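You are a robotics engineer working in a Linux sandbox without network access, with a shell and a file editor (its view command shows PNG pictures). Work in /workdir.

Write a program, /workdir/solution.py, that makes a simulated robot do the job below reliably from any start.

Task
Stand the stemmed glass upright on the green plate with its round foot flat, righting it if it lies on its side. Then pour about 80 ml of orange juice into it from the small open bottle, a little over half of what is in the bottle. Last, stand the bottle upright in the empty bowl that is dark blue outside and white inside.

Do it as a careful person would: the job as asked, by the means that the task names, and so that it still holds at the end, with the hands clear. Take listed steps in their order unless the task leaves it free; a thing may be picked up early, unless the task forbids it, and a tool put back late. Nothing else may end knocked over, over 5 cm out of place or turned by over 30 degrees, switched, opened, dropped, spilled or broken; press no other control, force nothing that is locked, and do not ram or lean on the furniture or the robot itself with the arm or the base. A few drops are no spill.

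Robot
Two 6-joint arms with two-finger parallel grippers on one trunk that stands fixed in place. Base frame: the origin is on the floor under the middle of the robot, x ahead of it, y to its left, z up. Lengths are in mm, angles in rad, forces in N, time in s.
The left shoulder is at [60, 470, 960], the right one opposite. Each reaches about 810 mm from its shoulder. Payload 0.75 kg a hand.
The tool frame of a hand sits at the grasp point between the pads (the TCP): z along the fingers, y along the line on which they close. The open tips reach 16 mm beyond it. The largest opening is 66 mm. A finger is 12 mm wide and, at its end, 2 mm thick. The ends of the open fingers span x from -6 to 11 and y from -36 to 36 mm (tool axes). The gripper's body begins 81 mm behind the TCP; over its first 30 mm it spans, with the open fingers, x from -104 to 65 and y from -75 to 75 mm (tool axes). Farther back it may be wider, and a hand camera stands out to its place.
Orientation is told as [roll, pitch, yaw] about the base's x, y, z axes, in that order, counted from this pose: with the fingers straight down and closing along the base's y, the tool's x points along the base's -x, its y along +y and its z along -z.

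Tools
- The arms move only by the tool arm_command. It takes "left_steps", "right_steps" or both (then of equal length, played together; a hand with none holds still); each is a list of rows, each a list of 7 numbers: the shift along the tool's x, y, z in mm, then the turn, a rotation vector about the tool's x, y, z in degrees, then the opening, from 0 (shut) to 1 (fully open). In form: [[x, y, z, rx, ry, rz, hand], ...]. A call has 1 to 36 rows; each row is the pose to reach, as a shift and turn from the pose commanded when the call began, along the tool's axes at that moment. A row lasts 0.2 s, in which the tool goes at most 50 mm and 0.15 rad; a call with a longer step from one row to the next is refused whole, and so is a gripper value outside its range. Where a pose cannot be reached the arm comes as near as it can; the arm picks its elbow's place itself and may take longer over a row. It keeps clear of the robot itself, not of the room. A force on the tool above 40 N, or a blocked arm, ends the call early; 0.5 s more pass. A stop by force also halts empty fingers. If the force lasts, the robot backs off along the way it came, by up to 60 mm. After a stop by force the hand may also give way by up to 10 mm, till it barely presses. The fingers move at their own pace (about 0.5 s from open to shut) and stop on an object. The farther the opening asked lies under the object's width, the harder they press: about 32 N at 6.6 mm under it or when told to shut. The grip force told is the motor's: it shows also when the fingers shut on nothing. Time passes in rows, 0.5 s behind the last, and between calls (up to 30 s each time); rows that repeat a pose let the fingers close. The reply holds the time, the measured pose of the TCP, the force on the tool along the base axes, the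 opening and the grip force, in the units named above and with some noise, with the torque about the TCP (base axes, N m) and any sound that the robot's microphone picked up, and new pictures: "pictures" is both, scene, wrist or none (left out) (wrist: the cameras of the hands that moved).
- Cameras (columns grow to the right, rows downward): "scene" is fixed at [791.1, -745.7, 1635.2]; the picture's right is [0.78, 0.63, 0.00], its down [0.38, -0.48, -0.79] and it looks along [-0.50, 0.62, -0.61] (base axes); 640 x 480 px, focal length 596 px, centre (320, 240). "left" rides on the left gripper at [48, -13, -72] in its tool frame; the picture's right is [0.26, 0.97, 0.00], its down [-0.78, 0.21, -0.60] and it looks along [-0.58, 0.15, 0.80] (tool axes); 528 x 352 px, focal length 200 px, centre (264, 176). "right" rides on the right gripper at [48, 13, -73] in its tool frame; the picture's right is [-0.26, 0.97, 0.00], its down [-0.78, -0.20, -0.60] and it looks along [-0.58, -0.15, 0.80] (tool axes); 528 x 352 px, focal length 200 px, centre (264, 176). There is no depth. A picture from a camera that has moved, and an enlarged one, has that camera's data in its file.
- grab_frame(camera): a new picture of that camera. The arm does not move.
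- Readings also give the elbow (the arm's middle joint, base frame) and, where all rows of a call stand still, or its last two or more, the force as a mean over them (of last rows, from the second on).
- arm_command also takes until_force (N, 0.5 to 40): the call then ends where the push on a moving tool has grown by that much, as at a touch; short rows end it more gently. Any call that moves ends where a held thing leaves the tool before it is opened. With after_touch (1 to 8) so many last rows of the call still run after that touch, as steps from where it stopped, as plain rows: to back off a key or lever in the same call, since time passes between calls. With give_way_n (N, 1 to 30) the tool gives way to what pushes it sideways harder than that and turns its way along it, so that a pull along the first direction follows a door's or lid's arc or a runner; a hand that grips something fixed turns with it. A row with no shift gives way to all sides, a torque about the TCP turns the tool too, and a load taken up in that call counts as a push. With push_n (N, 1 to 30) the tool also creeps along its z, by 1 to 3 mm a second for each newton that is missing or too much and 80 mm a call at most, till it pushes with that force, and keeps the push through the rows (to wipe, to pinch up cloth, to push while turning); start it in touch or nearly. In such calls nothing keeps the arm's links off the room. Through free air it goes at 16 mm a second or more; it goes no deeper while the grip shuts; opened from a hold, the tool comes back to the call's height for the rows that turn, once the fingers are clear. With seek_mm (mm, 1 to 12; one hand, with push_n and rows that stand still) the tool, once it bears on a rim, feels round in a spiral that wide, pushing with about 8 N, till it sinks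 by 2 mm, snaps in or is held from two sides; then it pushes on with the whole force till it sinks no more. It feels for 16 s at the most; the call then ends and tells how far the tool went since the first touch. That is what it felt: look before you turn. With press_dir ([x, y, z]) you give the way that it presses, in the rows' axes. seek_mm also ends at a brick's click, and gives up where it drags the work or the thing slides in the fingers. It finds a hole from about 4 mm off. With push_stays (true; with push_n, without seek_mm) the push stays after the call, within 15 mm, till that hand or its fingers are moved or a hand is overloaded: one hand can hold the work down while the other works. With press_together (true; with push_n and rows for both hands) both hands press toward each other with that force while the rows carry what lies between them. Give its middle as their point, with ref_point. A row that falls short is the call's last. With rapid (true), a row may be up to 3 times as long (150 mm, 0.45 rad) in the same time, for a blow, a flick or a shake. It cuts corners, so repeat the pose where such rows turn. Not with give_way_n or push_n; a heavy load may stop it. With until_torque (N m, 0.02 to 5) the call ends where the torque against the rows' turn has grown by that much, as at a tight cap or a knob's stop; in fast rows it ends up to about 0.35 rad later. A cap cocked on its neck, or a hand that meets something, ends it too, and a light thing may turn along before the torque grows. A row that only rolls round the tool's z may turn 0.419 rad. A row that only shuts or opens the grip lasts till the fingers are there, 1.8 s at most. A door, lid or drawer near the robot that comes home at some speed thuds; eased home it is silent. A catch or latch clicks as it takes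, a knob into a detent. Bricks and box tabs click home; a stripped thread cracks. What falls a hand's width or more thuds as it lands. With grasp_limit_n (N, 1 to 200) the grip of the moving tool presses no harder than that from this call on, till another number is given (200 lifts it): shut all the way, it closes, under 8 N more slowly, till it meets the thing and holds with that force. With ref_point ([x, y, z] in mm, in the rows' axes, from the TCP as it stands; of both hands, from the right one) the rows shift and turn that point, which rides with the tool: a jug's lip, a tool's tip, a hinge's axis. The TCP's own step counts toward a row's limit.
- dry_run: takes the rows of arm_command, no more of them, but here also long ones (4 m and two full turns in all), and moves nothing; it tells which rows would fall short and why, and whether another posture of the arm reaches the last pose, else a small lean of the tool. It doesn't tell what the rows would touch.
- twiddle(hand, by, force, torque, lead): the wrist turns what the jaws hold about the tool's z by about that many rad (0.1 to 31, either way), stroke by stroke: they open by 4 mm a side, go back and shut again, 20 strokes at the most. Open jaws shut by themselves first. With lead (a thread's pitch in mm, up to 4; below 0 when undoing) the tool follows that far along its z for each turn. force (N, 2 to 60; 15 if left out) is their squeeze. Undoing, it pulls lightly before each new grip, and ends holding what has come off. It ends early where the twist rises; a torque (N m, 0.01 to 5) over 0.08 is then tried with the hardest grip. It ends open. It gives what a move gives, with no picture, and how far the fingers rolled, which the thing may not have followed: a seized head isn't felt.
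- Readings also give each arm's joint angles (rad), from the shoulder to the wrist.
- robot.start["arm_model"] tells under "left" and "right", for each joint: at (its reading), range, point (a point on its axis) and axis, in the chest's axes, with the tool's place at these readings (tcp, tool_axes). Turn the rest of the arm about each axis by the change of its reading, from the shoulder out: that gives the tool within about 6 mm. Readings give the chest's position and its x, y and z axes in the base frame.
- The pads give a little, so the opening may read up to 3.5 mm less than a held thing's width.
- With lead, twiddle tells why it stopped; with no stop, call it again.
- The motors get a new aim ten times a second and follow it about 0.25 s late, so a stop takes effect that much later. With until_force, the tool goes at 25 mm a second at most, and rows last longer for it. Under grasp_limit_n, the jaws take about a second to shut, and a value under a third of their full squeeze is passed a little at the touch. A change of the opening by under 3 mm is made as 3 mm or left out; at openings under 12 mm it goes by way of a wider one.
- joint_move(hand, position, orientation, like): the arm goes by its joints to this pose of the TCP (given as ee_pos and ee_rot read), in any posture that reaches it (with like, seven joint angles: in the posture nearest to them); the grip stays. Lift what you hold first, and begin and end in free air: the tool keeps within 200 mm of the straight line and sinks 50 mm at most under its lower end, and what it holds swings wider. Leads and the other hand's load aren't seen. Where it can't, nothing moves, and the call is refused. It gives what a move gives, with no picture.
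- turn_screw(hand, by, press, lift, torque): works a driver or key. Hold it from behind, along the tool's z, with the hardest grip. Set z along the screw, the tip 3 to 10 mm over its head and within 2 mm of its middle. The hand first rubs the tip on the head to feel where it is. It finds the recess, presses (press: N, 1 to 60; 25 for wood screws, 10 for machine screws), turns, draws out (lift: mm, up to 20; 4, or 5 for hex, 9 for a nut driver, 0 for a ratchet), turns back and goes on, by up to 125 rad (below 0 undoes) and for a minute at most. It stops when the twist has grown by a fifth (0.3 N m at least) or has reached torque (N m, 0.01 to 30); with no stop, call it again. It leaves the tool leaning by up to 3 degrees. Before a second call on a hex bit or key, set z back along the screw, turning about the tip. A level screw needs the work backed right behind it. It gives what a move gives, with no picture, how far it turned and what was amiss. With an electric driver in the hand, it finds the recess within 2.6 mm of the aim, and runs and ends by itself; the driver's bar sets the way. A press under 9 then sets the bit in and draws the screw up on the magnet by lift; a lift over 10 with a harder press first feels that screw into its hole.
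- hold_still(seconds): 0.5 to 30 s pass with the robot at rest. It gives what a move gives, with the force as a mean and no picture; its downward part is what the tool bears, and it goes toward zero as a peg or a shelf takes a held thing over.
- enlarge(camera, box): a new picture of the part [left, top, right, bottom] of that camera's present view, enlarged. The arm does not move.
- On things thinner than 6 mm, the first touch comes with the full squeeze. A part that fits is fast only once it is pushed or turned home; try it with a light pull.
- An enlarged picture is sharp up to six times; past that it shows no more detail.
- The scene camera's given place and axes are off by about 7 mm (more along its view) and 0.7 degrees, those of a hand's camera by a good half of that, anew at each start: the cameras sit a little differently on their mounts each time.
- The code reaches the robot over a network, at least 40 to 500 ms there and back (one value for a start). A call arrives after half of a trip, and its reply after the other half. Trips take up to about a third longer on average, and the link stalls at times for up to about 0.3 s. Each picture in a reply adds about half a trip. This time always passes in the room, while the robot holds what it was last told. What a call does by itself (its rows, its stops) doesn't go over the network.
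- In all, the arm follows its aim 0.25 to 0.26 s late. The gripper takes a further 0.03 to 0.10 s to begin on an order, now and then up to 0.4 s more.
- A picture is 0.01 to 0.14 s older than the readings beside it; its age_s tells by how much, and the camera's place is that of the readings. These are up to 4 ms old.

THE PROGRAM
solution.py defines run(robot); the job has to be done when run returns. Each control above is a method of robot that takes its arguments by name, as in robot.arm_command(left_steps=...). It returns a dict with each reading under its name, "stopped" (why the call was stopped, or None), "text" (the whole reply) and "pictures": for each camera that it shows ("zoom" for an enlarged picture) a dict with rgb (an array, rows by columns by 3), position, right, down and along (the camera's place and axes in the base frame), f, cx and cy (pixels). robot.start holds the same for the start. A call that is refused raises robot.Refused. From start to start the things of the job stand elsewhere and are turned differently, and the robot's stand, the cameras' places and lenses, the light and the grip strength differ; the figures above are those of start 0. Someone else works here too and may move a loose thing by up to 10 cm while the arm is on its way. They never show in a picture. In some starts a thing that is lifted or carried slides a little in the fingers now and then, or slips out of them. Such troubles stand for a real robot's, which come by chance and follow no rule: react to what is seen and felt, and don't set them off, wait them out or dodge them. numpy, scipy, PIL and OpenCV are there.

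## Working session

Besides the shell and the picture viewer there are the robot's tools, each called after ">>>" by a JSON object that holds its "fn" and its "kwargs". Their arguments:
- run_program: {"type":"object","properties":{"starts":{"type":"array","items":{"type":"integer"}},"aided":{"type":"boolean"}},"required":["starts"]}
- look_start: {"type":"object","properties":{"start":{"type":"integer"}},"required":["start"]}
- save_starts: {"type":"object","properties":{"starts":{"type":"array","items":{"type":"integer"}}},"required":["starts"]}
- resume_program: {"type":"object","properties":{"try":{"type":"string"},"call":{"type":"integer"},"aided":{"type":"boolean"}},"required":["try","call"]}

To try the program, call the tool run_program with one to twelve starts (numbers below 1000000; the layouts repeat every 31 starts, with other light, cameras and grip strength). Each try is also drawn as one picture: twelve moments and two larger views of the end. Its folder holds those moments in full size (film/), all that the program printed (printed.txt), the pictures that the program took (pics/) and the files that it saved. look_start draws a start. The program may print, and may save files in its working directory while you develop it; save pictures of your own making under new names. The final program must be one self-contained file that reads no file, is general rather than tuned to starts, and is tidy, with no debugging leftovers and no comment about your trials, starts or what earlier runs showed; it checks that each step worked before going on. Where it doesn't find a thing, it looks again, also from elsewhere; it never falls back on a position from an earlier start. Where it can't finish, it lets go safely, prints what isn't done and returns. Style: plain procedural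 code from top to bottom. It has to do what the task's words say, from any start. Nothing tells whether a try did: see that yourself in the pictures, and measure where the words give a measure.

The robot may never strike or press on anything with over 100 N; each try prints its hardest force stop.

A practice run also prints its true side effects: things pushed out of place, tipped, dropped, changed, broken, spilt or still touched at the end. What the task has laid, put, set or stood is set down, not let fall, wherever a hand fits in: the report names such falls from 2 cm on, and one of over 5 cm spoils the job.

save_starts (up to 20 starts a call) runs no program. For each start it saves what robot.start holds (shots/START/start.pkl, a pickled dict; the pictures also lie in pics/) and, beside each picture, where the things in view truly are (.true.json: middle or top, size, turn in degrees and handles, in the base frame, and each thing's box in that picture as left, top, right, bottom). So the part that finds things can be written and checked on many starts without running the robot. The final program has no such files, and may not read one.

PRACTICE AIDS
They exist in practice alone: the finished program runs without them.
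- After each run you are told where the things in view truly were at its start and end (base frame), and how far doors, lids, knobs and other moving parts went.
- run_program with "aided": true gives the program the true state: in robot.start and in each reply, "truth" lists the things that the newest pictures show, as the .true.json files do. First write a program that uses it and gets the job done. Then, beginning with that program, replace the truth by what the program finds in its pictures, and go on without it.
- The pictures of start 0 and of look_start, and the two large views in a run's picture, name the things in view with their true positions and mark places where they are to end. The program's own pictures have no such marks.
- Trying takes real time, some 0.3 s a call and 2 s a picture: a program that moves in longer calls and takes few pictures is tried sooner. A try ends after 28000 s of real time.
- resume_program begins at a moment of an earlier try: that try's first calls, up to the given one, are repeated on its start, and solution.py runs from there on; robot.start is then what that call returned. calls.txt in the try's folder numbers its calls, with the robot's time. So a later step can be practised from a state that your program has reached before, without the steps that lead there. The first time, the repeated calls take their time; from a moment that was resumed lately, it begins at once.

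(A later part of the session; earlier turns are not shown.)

View /workdir/dev/v.png

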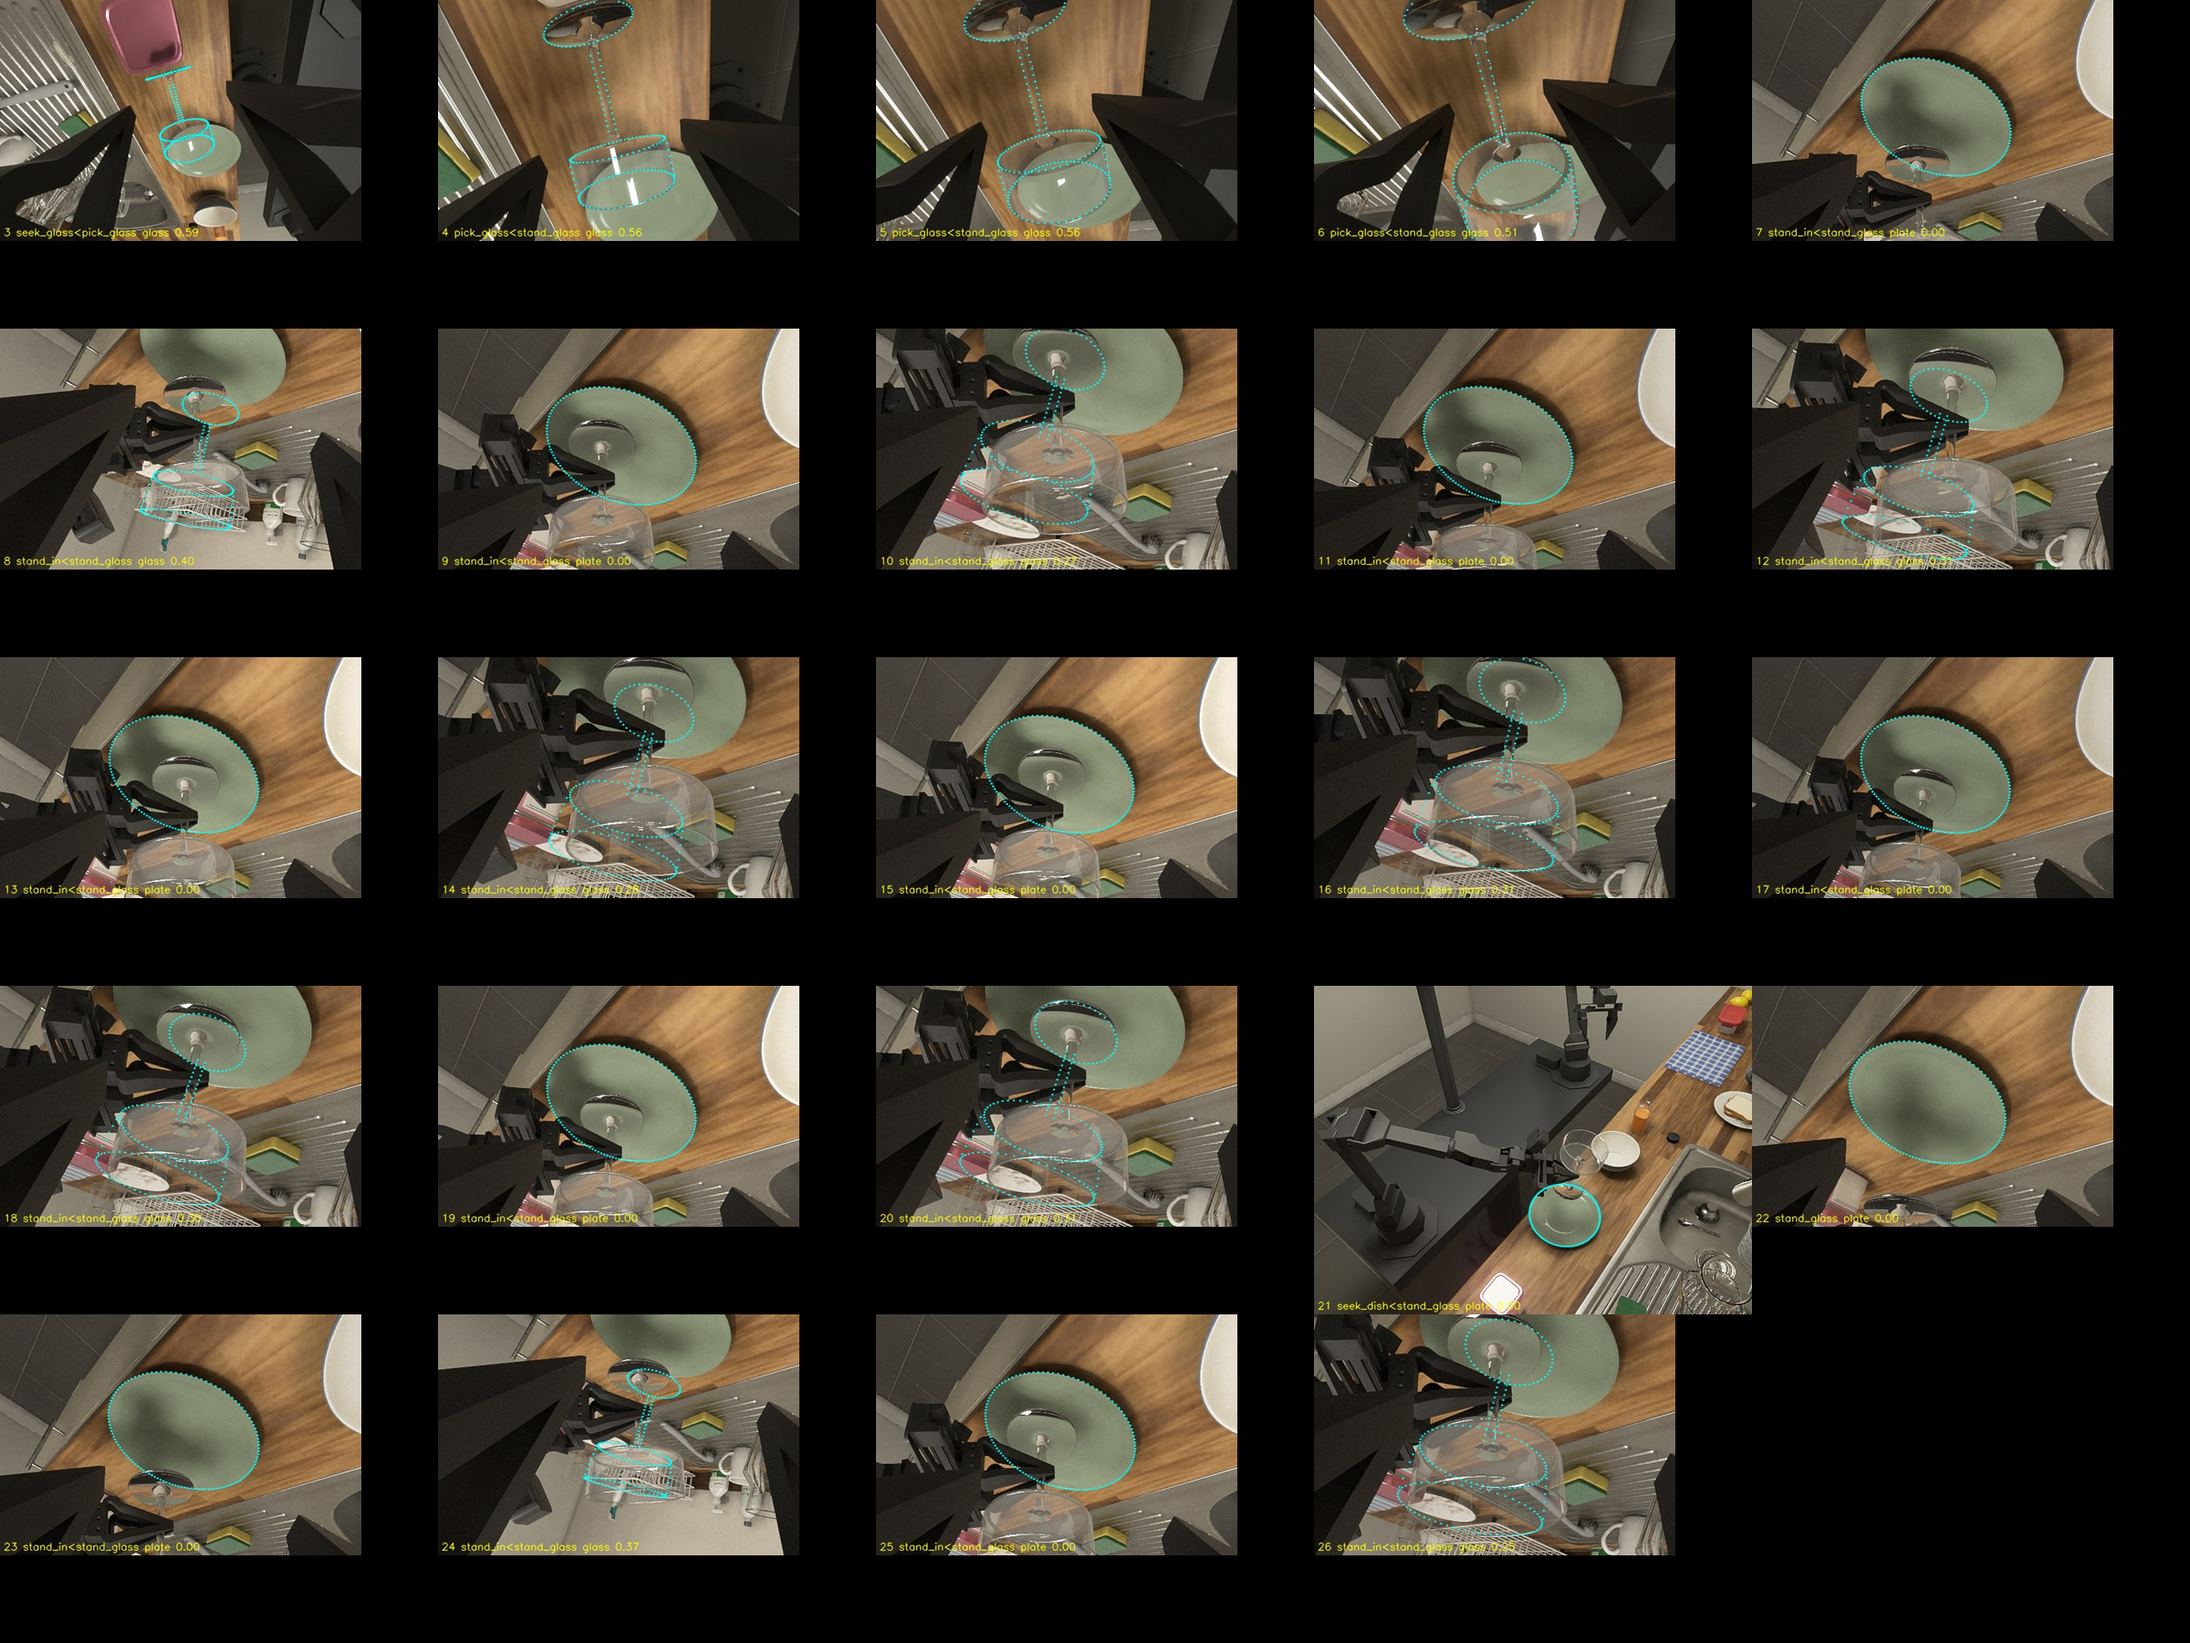

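```bash
cd /workdir; cut -c1-200 runs/013_start3/dbg.txt | grep -v "settle<\|withdraw" | head -20; echo;  cut -c1-220 runs/013_start4/dbg.txt | grep -v "settle<\|withdraw\|touch_down" | head -90
```

```text
   v1 seek_dish<stand_glass dish plate [ 553.7 -272.6  898.8] tilt 1.5 az -13 yaw 0.0 level 0.0 match 0.00 (0.2s)
#2 2.2 watch<stand_glass l at [ 400.   -37.2 1133.8] err [  1.3   2.2 -11.2] [1.3 0.9 0.2] F [-15.  22. -12.] w 65.9 0.1 q4,5 0.00 1.24  
   v2 stand_glass dish plate [ 556.3 -284.4  915.9] tilt 3.3 az 148 yaw 89.7 level 0.0 match 0.00 (0.4s)
#4 4.8 seek_glass<pick_glass r at [ 524.  -526.7 1118.2] err [-1.9  1.6 -6. ] [ 0.3  1.1 -0.1] F [-19.   3. -11.] w 65.9 0.1 q4,5 -0.01 1.72  
   v3 seek_glass<pick_glass search glass [ 483.7 -466.1  944.2] tilt 82.6 az 3 yaw 89.3 level 0.0 match 0.38 (1.8s)
!! While standing the glass on the plate: a place lies beyond the right arm's reach.
   v4 seek_dish<stand_glass dish plate [ 553.8 -272.7  899. ] tilt 1.4 az -9 yaw 0.0 level 0.0 match 0.00 (0.3s)
#14 23.9 watch<stand_glass l at [ 399.1  -37.7 1133.7] err [  0.3   1.8 -11.3] [ 1.5  0.9 -0. ] F [-14.  22. -13.] w 65.9 0.0 q4,5 0.00 1.24  
   v5 stand_glass dish plate [ 555.9 -284.4  915.3] tilt 3.3 az 148 yaw 89.8 level 0.0 match 0.00 (0.4s)
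#16 27.0 seek_glass<pick_glass r at [ 525.3 -526.8 1118.5] err [-0.2  1.5 -5.7] [ 0.2  0.8 -0.3] F [-21.   2. -14.] w 65.9 0.1 q4,5 -0.02 1.71  
   v6 seek_glass<pick_glass search glass [ 484.5 -464.2  942.3] tilt 82.4 az 1 yaw 90.0 level 0.0 match 0.40 (1.7s)
!! While standing the glass on the plate: a place lies beyond the right arm's reach.
   v7 seek_dish<stand_glass dish plate [ 553.8 -272.7  899. ] tilt 1.4 az -11 yaw 0.0 level 0.0 match 0.00 (0.3s)
#26 45.7 watch<stand_glass l at [ 400.1  -38.1 1134.3] err [  1.3   1.4 -10.7] [1.4 0.8 0.2] F [-14.  23. -13.] w 65.9 0.0 q4,5 -0.00 1.24  
   v8 stand_glass dish plate [ 556.  -284.6  915.7] tilt 3.3 az 149 yaw 89.8 level 0.0 match 0.00 (0.5s)
#28 48.8 seek_glass<pick_glass r at [ 525.4 -527.2 1118.5] err [-0.2  1.3 -5.7] [ 0.2  0.8 -0.3] F [-21.   3. -13.] w 65.9 0.0 q4,5 -0.01 1.71  
   v9 seek_glass<pick_glass search glass [ 484.  -464.2  943.3] tilt 82.4 az 1 yaw 89.9 level 0.0 match 0.40 (1.9s)
!! While standing the glass on the plate: a place lies beyond the right arm's reach.
   v10 seek_dish<stand_glass dish plate [ 553.8 -272.7  898.8] tilt 1.4 az -9 yaw 0.0 level 0.0 match 0.00 (0.3s)
#38 67.6 watch<stand_glass l at [ 399.8  -38.8 1135. ] err [  1.1   0.7 -10. ] [1.4 0.9 0. ] F [-14.  23. -14.] w 65.9 0.0 q4,5 0.00 1.25  

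   v1 seek_dish<stand_glass dish plate [ 496.5 -192.7  881.6] tilt 1.2 az 66 yaw 90.0 level 0.0 match 0.00 (0.4s)
#2 2.5 watch<stand_glass l at [ 375.9   -6.2 1136.2] err [ 0.4  2.8 -8.8] [1.3 1.  0.1] F [-13.  20. -13.] w 65.9 0.1 q4,5 0.00 1.31  
   v2 stand_glass dish plate [ 508.8 -180.4  903. ] tilt 3.3 az -156 yaw 90.0 level 0.0 match 0.00 (0.4s)
#4 5.1 seek_glass<pick_glass r at [ 508.2 -425.1 1121.5] err [-0.6 -0.8 -5.4] [-0.1  1.  -0.4] F [-27.  -4. -18.] w 65.9 0.0 q4,5 -0.04 1.97  
   v3 seek_glass<pick_glass search glass [ 483.8 -420.6  944.6] tilt 77.9 az 88 yaw 81.3 level 0.0 match 0.63 (1.7s)
#6 8.0 pick_glass<stand_glass r at [ 491.9 -350.5 1077.8] err [  5.4   0.1 -18.1] [-0.6  2.4  0.1] F [26.  8. 10.] w 65.9 0.1 q4,5 -0.10 1.85  
   v4 pick_glass<stand_glass search glass [ 483.9 -420.   947.7] tilt 78.2 az 88 yaw 81.3 level 0.0 match 0.55 (0.3s)
#8 10.2 pick_glass<stand_glass r at [ 486.4 -354.9 1009.6] err [  0.3   1.7 -19.3] [-0.5  2.3  0.2] F [22.  7.  5.] w 65.9 0.1 q4,5 -0.10 1.60  
   v5 pick_glass<stand_glass search glass [ 485.4 -419.9  945.2] tilt 76.7 az 89 yaw 82.0 level 0.0 match 0.55 (0.3s)
#11 13.6 pick_glass<stand_glass r at [ 485.9 -361.1  981.2] err [-0.9  1.3 -2.1] [-0.   0.2 -0.1] F [4. 2. 7.] w 65.9 0.0 q4,5 -0.08 1.44  
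   v6 pick_glass<stand_glass search glass [ 485.  -417.8  949.2] tilt 78.8 az 89 yaw 80.3 level 0.0 match 0.53 (0.3s)
#14 17.3 set_grip<grasp r at [ 487.3 -362.5  960.6] err [ 0.1  0.7 -1.8] [-0.1  0.5  0. ] F [-1. -0.  6.] w 8.6 25.1 q4,5 -0.11 1.40  
#15 20.1 lift<pick_glass r at [ 488.  -362.5 1094.9] err [ 0.8  0.7 -7.5] [-0.2  1.1  0.1] F [-24.  -6. -15.] w 8.6 25.0 q4,5 -0.12 1.87  
#16 24.2 stand_glass r at [ 507.5 -182.4 1072.1] err [-1.3 -2.  -5.9] [-0.7  1.  -0. ] F [ 0. -2.  2.] w 8.6 25.1 q4,5 0.00 1.40  
#17 26.8 stand_glass r at [ 511.6 -178.3 1022.8] err [  2.8   2.1 -25.2] [-1.5  2.8  0. ] F [17. 10. -4.] w 8.6 24.3 q4,5 -0.01 -0.17  
   v7 stand_in<stand_glass dish plate [ 508.6 -179.9  900. ] tilt 0.3 az -65 yaw 0.0 level 0.0 match 0.00 (0.4s)
   v8 stand_in<stand_glass search glass [ 526.7 -182.8  966.7] tilt 2.8 az 3 yaw 31.0 level 0.0 match 0.54 (0.3s)
   v9 stand_in<stand_glass dish plate [ 509.  -180.4  900.1] tilt 0.4 az 115 yaw 90.0 level 0.0 match 0.00 (0.5s)
   v10 stand_in<stand_glass search glass [ 505.2 -176.7  933.1] tilt 0.5 az 156 yaw 33.3 level 0.0 match 0.47 (0.3s)
   v11 glass_on_plate<stand_glass dish plate [ 508.5 -180.4  900.2] tilt 0.1 az -54 yaw 0.0 level 0.0 match 0.00 (0.4s)
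   v12 glass_on_plate<stand_glass search glass [ 513.8 -183.9  906.6] tilt 0.5 az 63 yaw 90.0 level 0.0 match 0.44 (0.3s)
#37 51.1 rest<stand_glass l at [ 232.9  296.4 1167.1] err [ 2.9 -3.6 -2.9] [ 0.6  0.4 -0. ] F [ 5. -8. 10.] w 65.9 0.1 q4,5 -0.00 1.42  
   v13 seek_bottle<pick_bottle search bottle [380.1 193.5 884.8] tilt 1.5 az 119 yaw 26.0 level 71.1 match 0.88 (0.8s)
#40 53.8 pick_bottle<serve_juice l at [ 346.9  257.  1095.2] err [-2.1  0.3 -0.4] [0.5 0.  0. ] F [-2. -0.  6.] w 65.9 0.2 q4,5 0.34 1.15  
   v14 pick_bottle<serve_juice search bottle [388.6 221.2 900.5] tilt 3.2 az -142 yaw 25.9 level 69.6 match 0.73 (1.0s)
#42 56.6 close_on_bottle<pick_bottle l at [ 360.2  259.3 1041.1] err [-0.5 -1.2 -2.8] [ 0.3  0.5 -0.2] F [ 5. -2.  7.] w 65.9 0.0 q4,5 0.49 0.88  
   v15 close_on_bottle<pick_bottle search bottle [385.2 218.3 898.8] tilt 3.0 az -141 yaw 20.4 level 70.1 match 0.71 (0.5s)
#44 58.7 close_on_bottle<pick_bottle l at [ 369.7  241.9 1007.7] err [-2.   3.1 -4.5] [0.6 0.6 0.2] F [-5.  5.  2.] w 65.9 0.0 q4,5 0.56 0.82  
   v16 close_on_bottle<pick_bottle search bottle [385.  216.8 899.9] tilt 3.0 az -167 yaw 22.5 level 70.1 match 0.68 (0.4s)
#49 65.3 set_grip<grasp l at [381.7 213.8 981.1] err [ 0.5 -1.7  1.2] [-0.1 -0.3  0. ] F [ 6. -3. 10.] w 47.5 25.3 q4,5 0.65 0.65  
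#50 68.6 lift<pick_bottle l at [ 384.3  214.8 1122.8] err [  3.1  -0.7 -17.1] [ 1.4  2.1 -0.1] F [ -2.   1. -11.] w 47.5 25.0 q4,5 0.41 1.13  
#51 71.2 hand_over<serve_juice l at [ 330.5   99.6 1122.4] err [-0.7  1.2 -9.1] [1.  0.6 0.1] F [ -6.  13. -12.] w 47.5 25.5 q4,5 -0.25 1.03  
#52 73.2 hand_over<serve_juice r at [ 247.7   -2.4 1072.6] err [ 0.4 -3.2 -8. ] [-1.   0.6  0.3] F [ -0. -15.   1.] w 65.9 0.0 q4,5 0.76 -0.72  
   v17 hand_over<serve_juice search bottle [ 338.4  143.5 1046.1] tilt 5.4 az -97 yaw 56.8 level 69.6 match 0.89 (0.6s)
#54 76.1 close_on_bottle<hand_over r at [ 293.3   71.  1070.1] err [-1.1 -2.1 -7.8] [-1.2  0.5  0. ] F [ -7. -15.   0.] w 65.9 0.0 q4,5 0.42 -0.66  
   v18 close_on_bottle<hand_over search bottle [ 353.2  162.5 1054.9] tilt 10.4 az -110 yaw 60.9 level 69.4 match 0.73 (0.6s)
#57 79.6 close_on_bottle<hand_over r at [ 328.4  119.  1074.6] err [-2.4 -1.1 -9.6] [-1.1  0.5  0. ] F [ -8. -17.   0.] w 65.9 0.0 q4,5 0.19 -0.65  
   v19 close_on_bottle<hand_over search bottle [ 352.7  175.1 1044.3] tilt 10.1 az -105 yaw 56.1 level 69.6 match 0.38 (0.4s)
#63 87.5 set_grip<grasp r at [ 355.3  168.1 1077.8] err [ 13.4  -5.9 -16.9] [-0.6  2.  -1.3] F [ -6. -26.  -0.] w 44.3 24.2 q4,5 0.45 -0.55  
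   v20 measure_held<measure_held search bottle [ 346.5  191.3 1057.3] tilt 10.0 az -121 yaw 65.7 level 91.3 match 0.31 (0.3s)
   POURED 0.0 level 69.6 full (np.float64(93.8999999999997), np.float64(69.56956852562338)) held [-12.1  -2.4  25.1] [-8.4 -0.3 -2.9]
#68 99.2 sight_glass<pour r at [ 430.6 -102.1 1196.9] err [  5.7   8.1 -23.1] [-1.8  1.9  0. ] F [10. 10. -2.] w 38.6 24.7 q4,5 0.06 -0.08  
#69 100.8 watch<sight_glass l at [ 307.9   78.9 1187.6] err [ 0.1  2.9 -7.4] [1.2 0.8 0.3] F [ -8.  13. -12.] w 65.9 0.1 q4,5 0.00 1.31  
   v21 glass_on_plate<sight_glass dish plate [ 509.  -182.3  904.3] tilt 3.3 az -159 yaw 0.1 level 0.0 match 0.00 (0.4s)
   v22 glass_on_plate<sight_glass search glass [ 516.2 -187.8  905.2] tilt 0.6 az 55 yaw 0.0 level 0.0 match 0.44 (0.3s)
   v23 sight_glass<pour search bottle [ 408.5 -136.4 1172.6] tilt 4.1 az 6 yaw 54.5 level 69.7 match 0.45 (0.5s)
#73 105.8 pour<serve_juice r at [ 460.2  -73.7 1093.6] err [ 1.2  0.3 -4.5] [-0.6  0.6 -0.3] F [2. 3. 8.] w 38.6 24.2 q4,5 0.02 -0.44  
   v24 pour<serve_juice dish plate [ 509.2 -182.2  899.8] tilt 0.0 az 5 yaw 90.0 level 0.0 match 0.00 (0.4s)
#77 112.7 tip<pour r at [ 456.3  -74.  1102.5] err [-1.4  1.8 -4. ] [-0.3  0.4  0.3] F [-1.  3.  4.] w 38.6 24.6 q4,5 -0.00 -0.46  
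#78 120.3 tip<pour r at [ 459.   -76.1 1097.6] err [ 1.3 -0.3 -8.9] [-0.9  0.9 -0.4] F [-2. -5.  0.] w 38.6 24.5 q4,5 0.01 -0.46  
   TIPPED v25 read 77.1 az -48 {'name': 'juice bottle', 'centre': [449.0, -140.0, 1106.0], 'size': [49.0, 48.0, 128.0], 'yaw': -137.0, 'tilt': 80, 'foot_top_z': [1071.0, 1141.0]} [498.0, -199.0, 959.0]
#81 129.1 tip<pour r at [ 457.8  -75.1 1097.1] err [ 0.1  0.7 -9.4] [-0.7  0.9  0.1] F [-4. -2.  0.] w 38.6 24.4 q4,5 -0.00 -0.46  
   v26 measure_held<measure_held search bottle [ 456.4  -56.1 1087.7] tilt 1.1 az 153 yaw 56.5 level 97.1 match 0.35 (0.4s)
   POURED 0.0 level 69.6 full (np.float64(93.8999999999997), np.float64(69.56956852562338)) held [-15.  -11.8   9.2] [-11.6  -0.2  -4.3]
#83 130.7 pour<serve_juice r at [ 453.   -70.3 1094.6] err [ 0.6  1.1 -3.5] [-0.4  0.1 -0.2] F [ 1. -1.  3.] w 38.6 24.6 q4,5 0.01 -0.45  
   v27 pour<serve_juice no plate
   v28 pour<serve_juice no plate
!! While pouring the juice: the plate is not where it was.
#93 144.0 recover r at [ 453.1  -71.8 1098.2] err [  1.6   3.6 -31.8] [-2.4  2.4 -0. ] F [ -2.  -1. -13.] w 38.6 24.8 q4,5 0.01 -0.43  
   v29 measure_held<measure_held search bottle [ 445.8  -63.9 1104.8] tilt 2.4 az 96 yaw 56.4 level 92.5 match 0.35 (0.4s)
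   POURED 0.0 level 69.6 full (np.float64(93.8999999999997), np.float64(69.56956852562338)) held [ -2.3 -10.3  -7. ] [-11.1   0.7  -6.2]
#95 146.7 sight_glass<pour r at [ 423.3  -82.  1190.4] err [  7.    5.4 -29.6] [-2.4  2.1 -0.3] F [  2.   2. -10.] w 38.6 24.5 q4,5 0.04 -0.10  
#96 148.2 watch<sight_glass l at [ 297.7  100.9 1187.7] err [-0.1  3.  -7.3] [0.9 0.6 0.2] F [ -7.  13. -11.] w 65.9 0.0 q4,5 0.00 1.29  
   v30 glass_on_plate<sight_glass dish plate [ 514.6 -186.   890.3] tilt 5.2 az -111 yaw 89.8 level 0.0 match 0.00 (0.1s)
   v31 glass_on_plate<sight_glass search glass [ 519.4 -170.5  892.1] tilt 1.6 az 140 yaw 90.0 level 0.0 match 0.23 (0.3s)
!! While standing the glass on the plate: the glass no longer stands on the plate.
#103 158.0 recover r at [ 422.3  -81.9 1203. ] err [  6.    5.5 -17. ] [-1.8  1.4 -0.2] F [ 8. 10.  4.] w 38.6 23.8 q4,5 0.02 -0.16  
   v32 seek_dish<stand_glass dish plate [ 497.2 -192.5  882.7] tilt 1.0 az 67 yaw 0.0 level 0.0 match 0.00 (0.5s)
#105 160.7 watch<stand_glass l at [ 376.7   -6.4 1136. ] err [ 0.7  2.4 -9. ] [1.2 0.7 0.1] F [-13.  21. -13.] w 65.9 0.1 q4,5 -0.00 1.30  
   v33 stand_glass dish plate [ 509.3 -179.4  903. ] tilt 3.2 az -156 yaw 89.9 level 0.0 match 0.00 (0.1s)
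   v34 glass_on_plate<stand_glass dish plate [ 509.6 -179.8  899.9] tilt 0.1 az 153 yaw 0.0 level 0.0 match 0.00 (0.1s)
   v35 glass_on_plate<stand_glass search glass [ 510.2 -187.9  903.3] tilt 2.3 az 100 yaw 0.0 level 0.0 match 0.22 (0.3s)
#109 164.4 hand_over<put_back r at [ 412.4  -27.1 1144.1] err [  75.9 -118.8  101.1] [ 4.  -1.  -2.1] F [ 8. 13. -1.] w 38.6 24.2 q4,5 0.77 -0.54 stopped in row 10 (right hand): the force on the tool passed its limit at 
!! While standing the glass on the plate: the right arm did not get through: stopped in row 10 (right hand): the force on the tool passed its limit at 40 N (the readings are from after the stop) (hand on the other arm); 
#114 174.1 recover r at [ 410.6  -26.9 1133.2] err [ -1.8   0.2 -10.9] [-1.3  0.6  0.4] F [ -1.   1. -12.] w 38.6 24.2 q4,5 0.89 -0.47  stops so far: 1, the hardest at 40 N
   v36 seek_dish<stand_glass dish plate [ 496.9 -192.1  881.6] tilt 1.0 az 74 yaw 90.0 level 0.0 match 0.00 (0.5s)
REFUSED joint_move it found no way there; nothing moved
!! While standing the glass on the plate: the left arm has no way there: it found no way there; nothing moved.
#120 183.4 recover r at [ 409.9  -26.5 1141.9] err [-2.5  0.6 -2.2] [-0.9  0.5  0.5] F [ 5.  7. -2.] w 38.6 24.8 q4,5 0.87 -0.47  stops so far: 1, the hardest at 40 N
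   v37 seek_dish<stand_glass dish plate [ 496.9 -192.   881.6] tilt 1.0 az 73 yaw 0.0 level 0.0 match 0.00 (0.4s)
REFUSED joint_move it found no way there; nothing moved
!! While standing the glass on the plate: the left arm has no way there: it found no way there; nothing moved.
#126 192.6 recover r at [ 409.5  -27.1 1143.3] err [-2.9  0.  -0.8] [-0.8 -0.1  0.4] F [ 1.  2. -6.] w 38.6 24.4 q4,5 0.88 -0.48  stops so far: 1, the hardest at 40 N
   v38 seek_dish<stand_glass dish plate [ 496.9 -192.1  881.7] tilt 1.0 az 74 yaw 0.0 level 0.0 match 0.00 (0.4s)
REFUSED joint_move it found no way there; nothing moved
!! While standing the glass on the plate: the left arm has no way there: it found no way there; nothing moved.
#132 201.9 recover r at [ 409.1  -26.7 1144.5] err [-3.3  0.4  0.4] [-0.6 -0.2  0.6] F [ 2.  4. -5.] w 38.6 24.9 q4,5 0.88 -0.47  stops so far: 1, the hardest at 40 N
   v39 seek_dish<stand_glass dish plate [ 497.1 -192.3  882.1] tilt 1.0 az 76 yaw 0.0 level 0.0 match 0.00 (0.4s)
REFUSED joint_move it found no way there; nothing moved
!! While standing the glass on the plate: the left arm has no way there: it found no way there; nothing moved.
```

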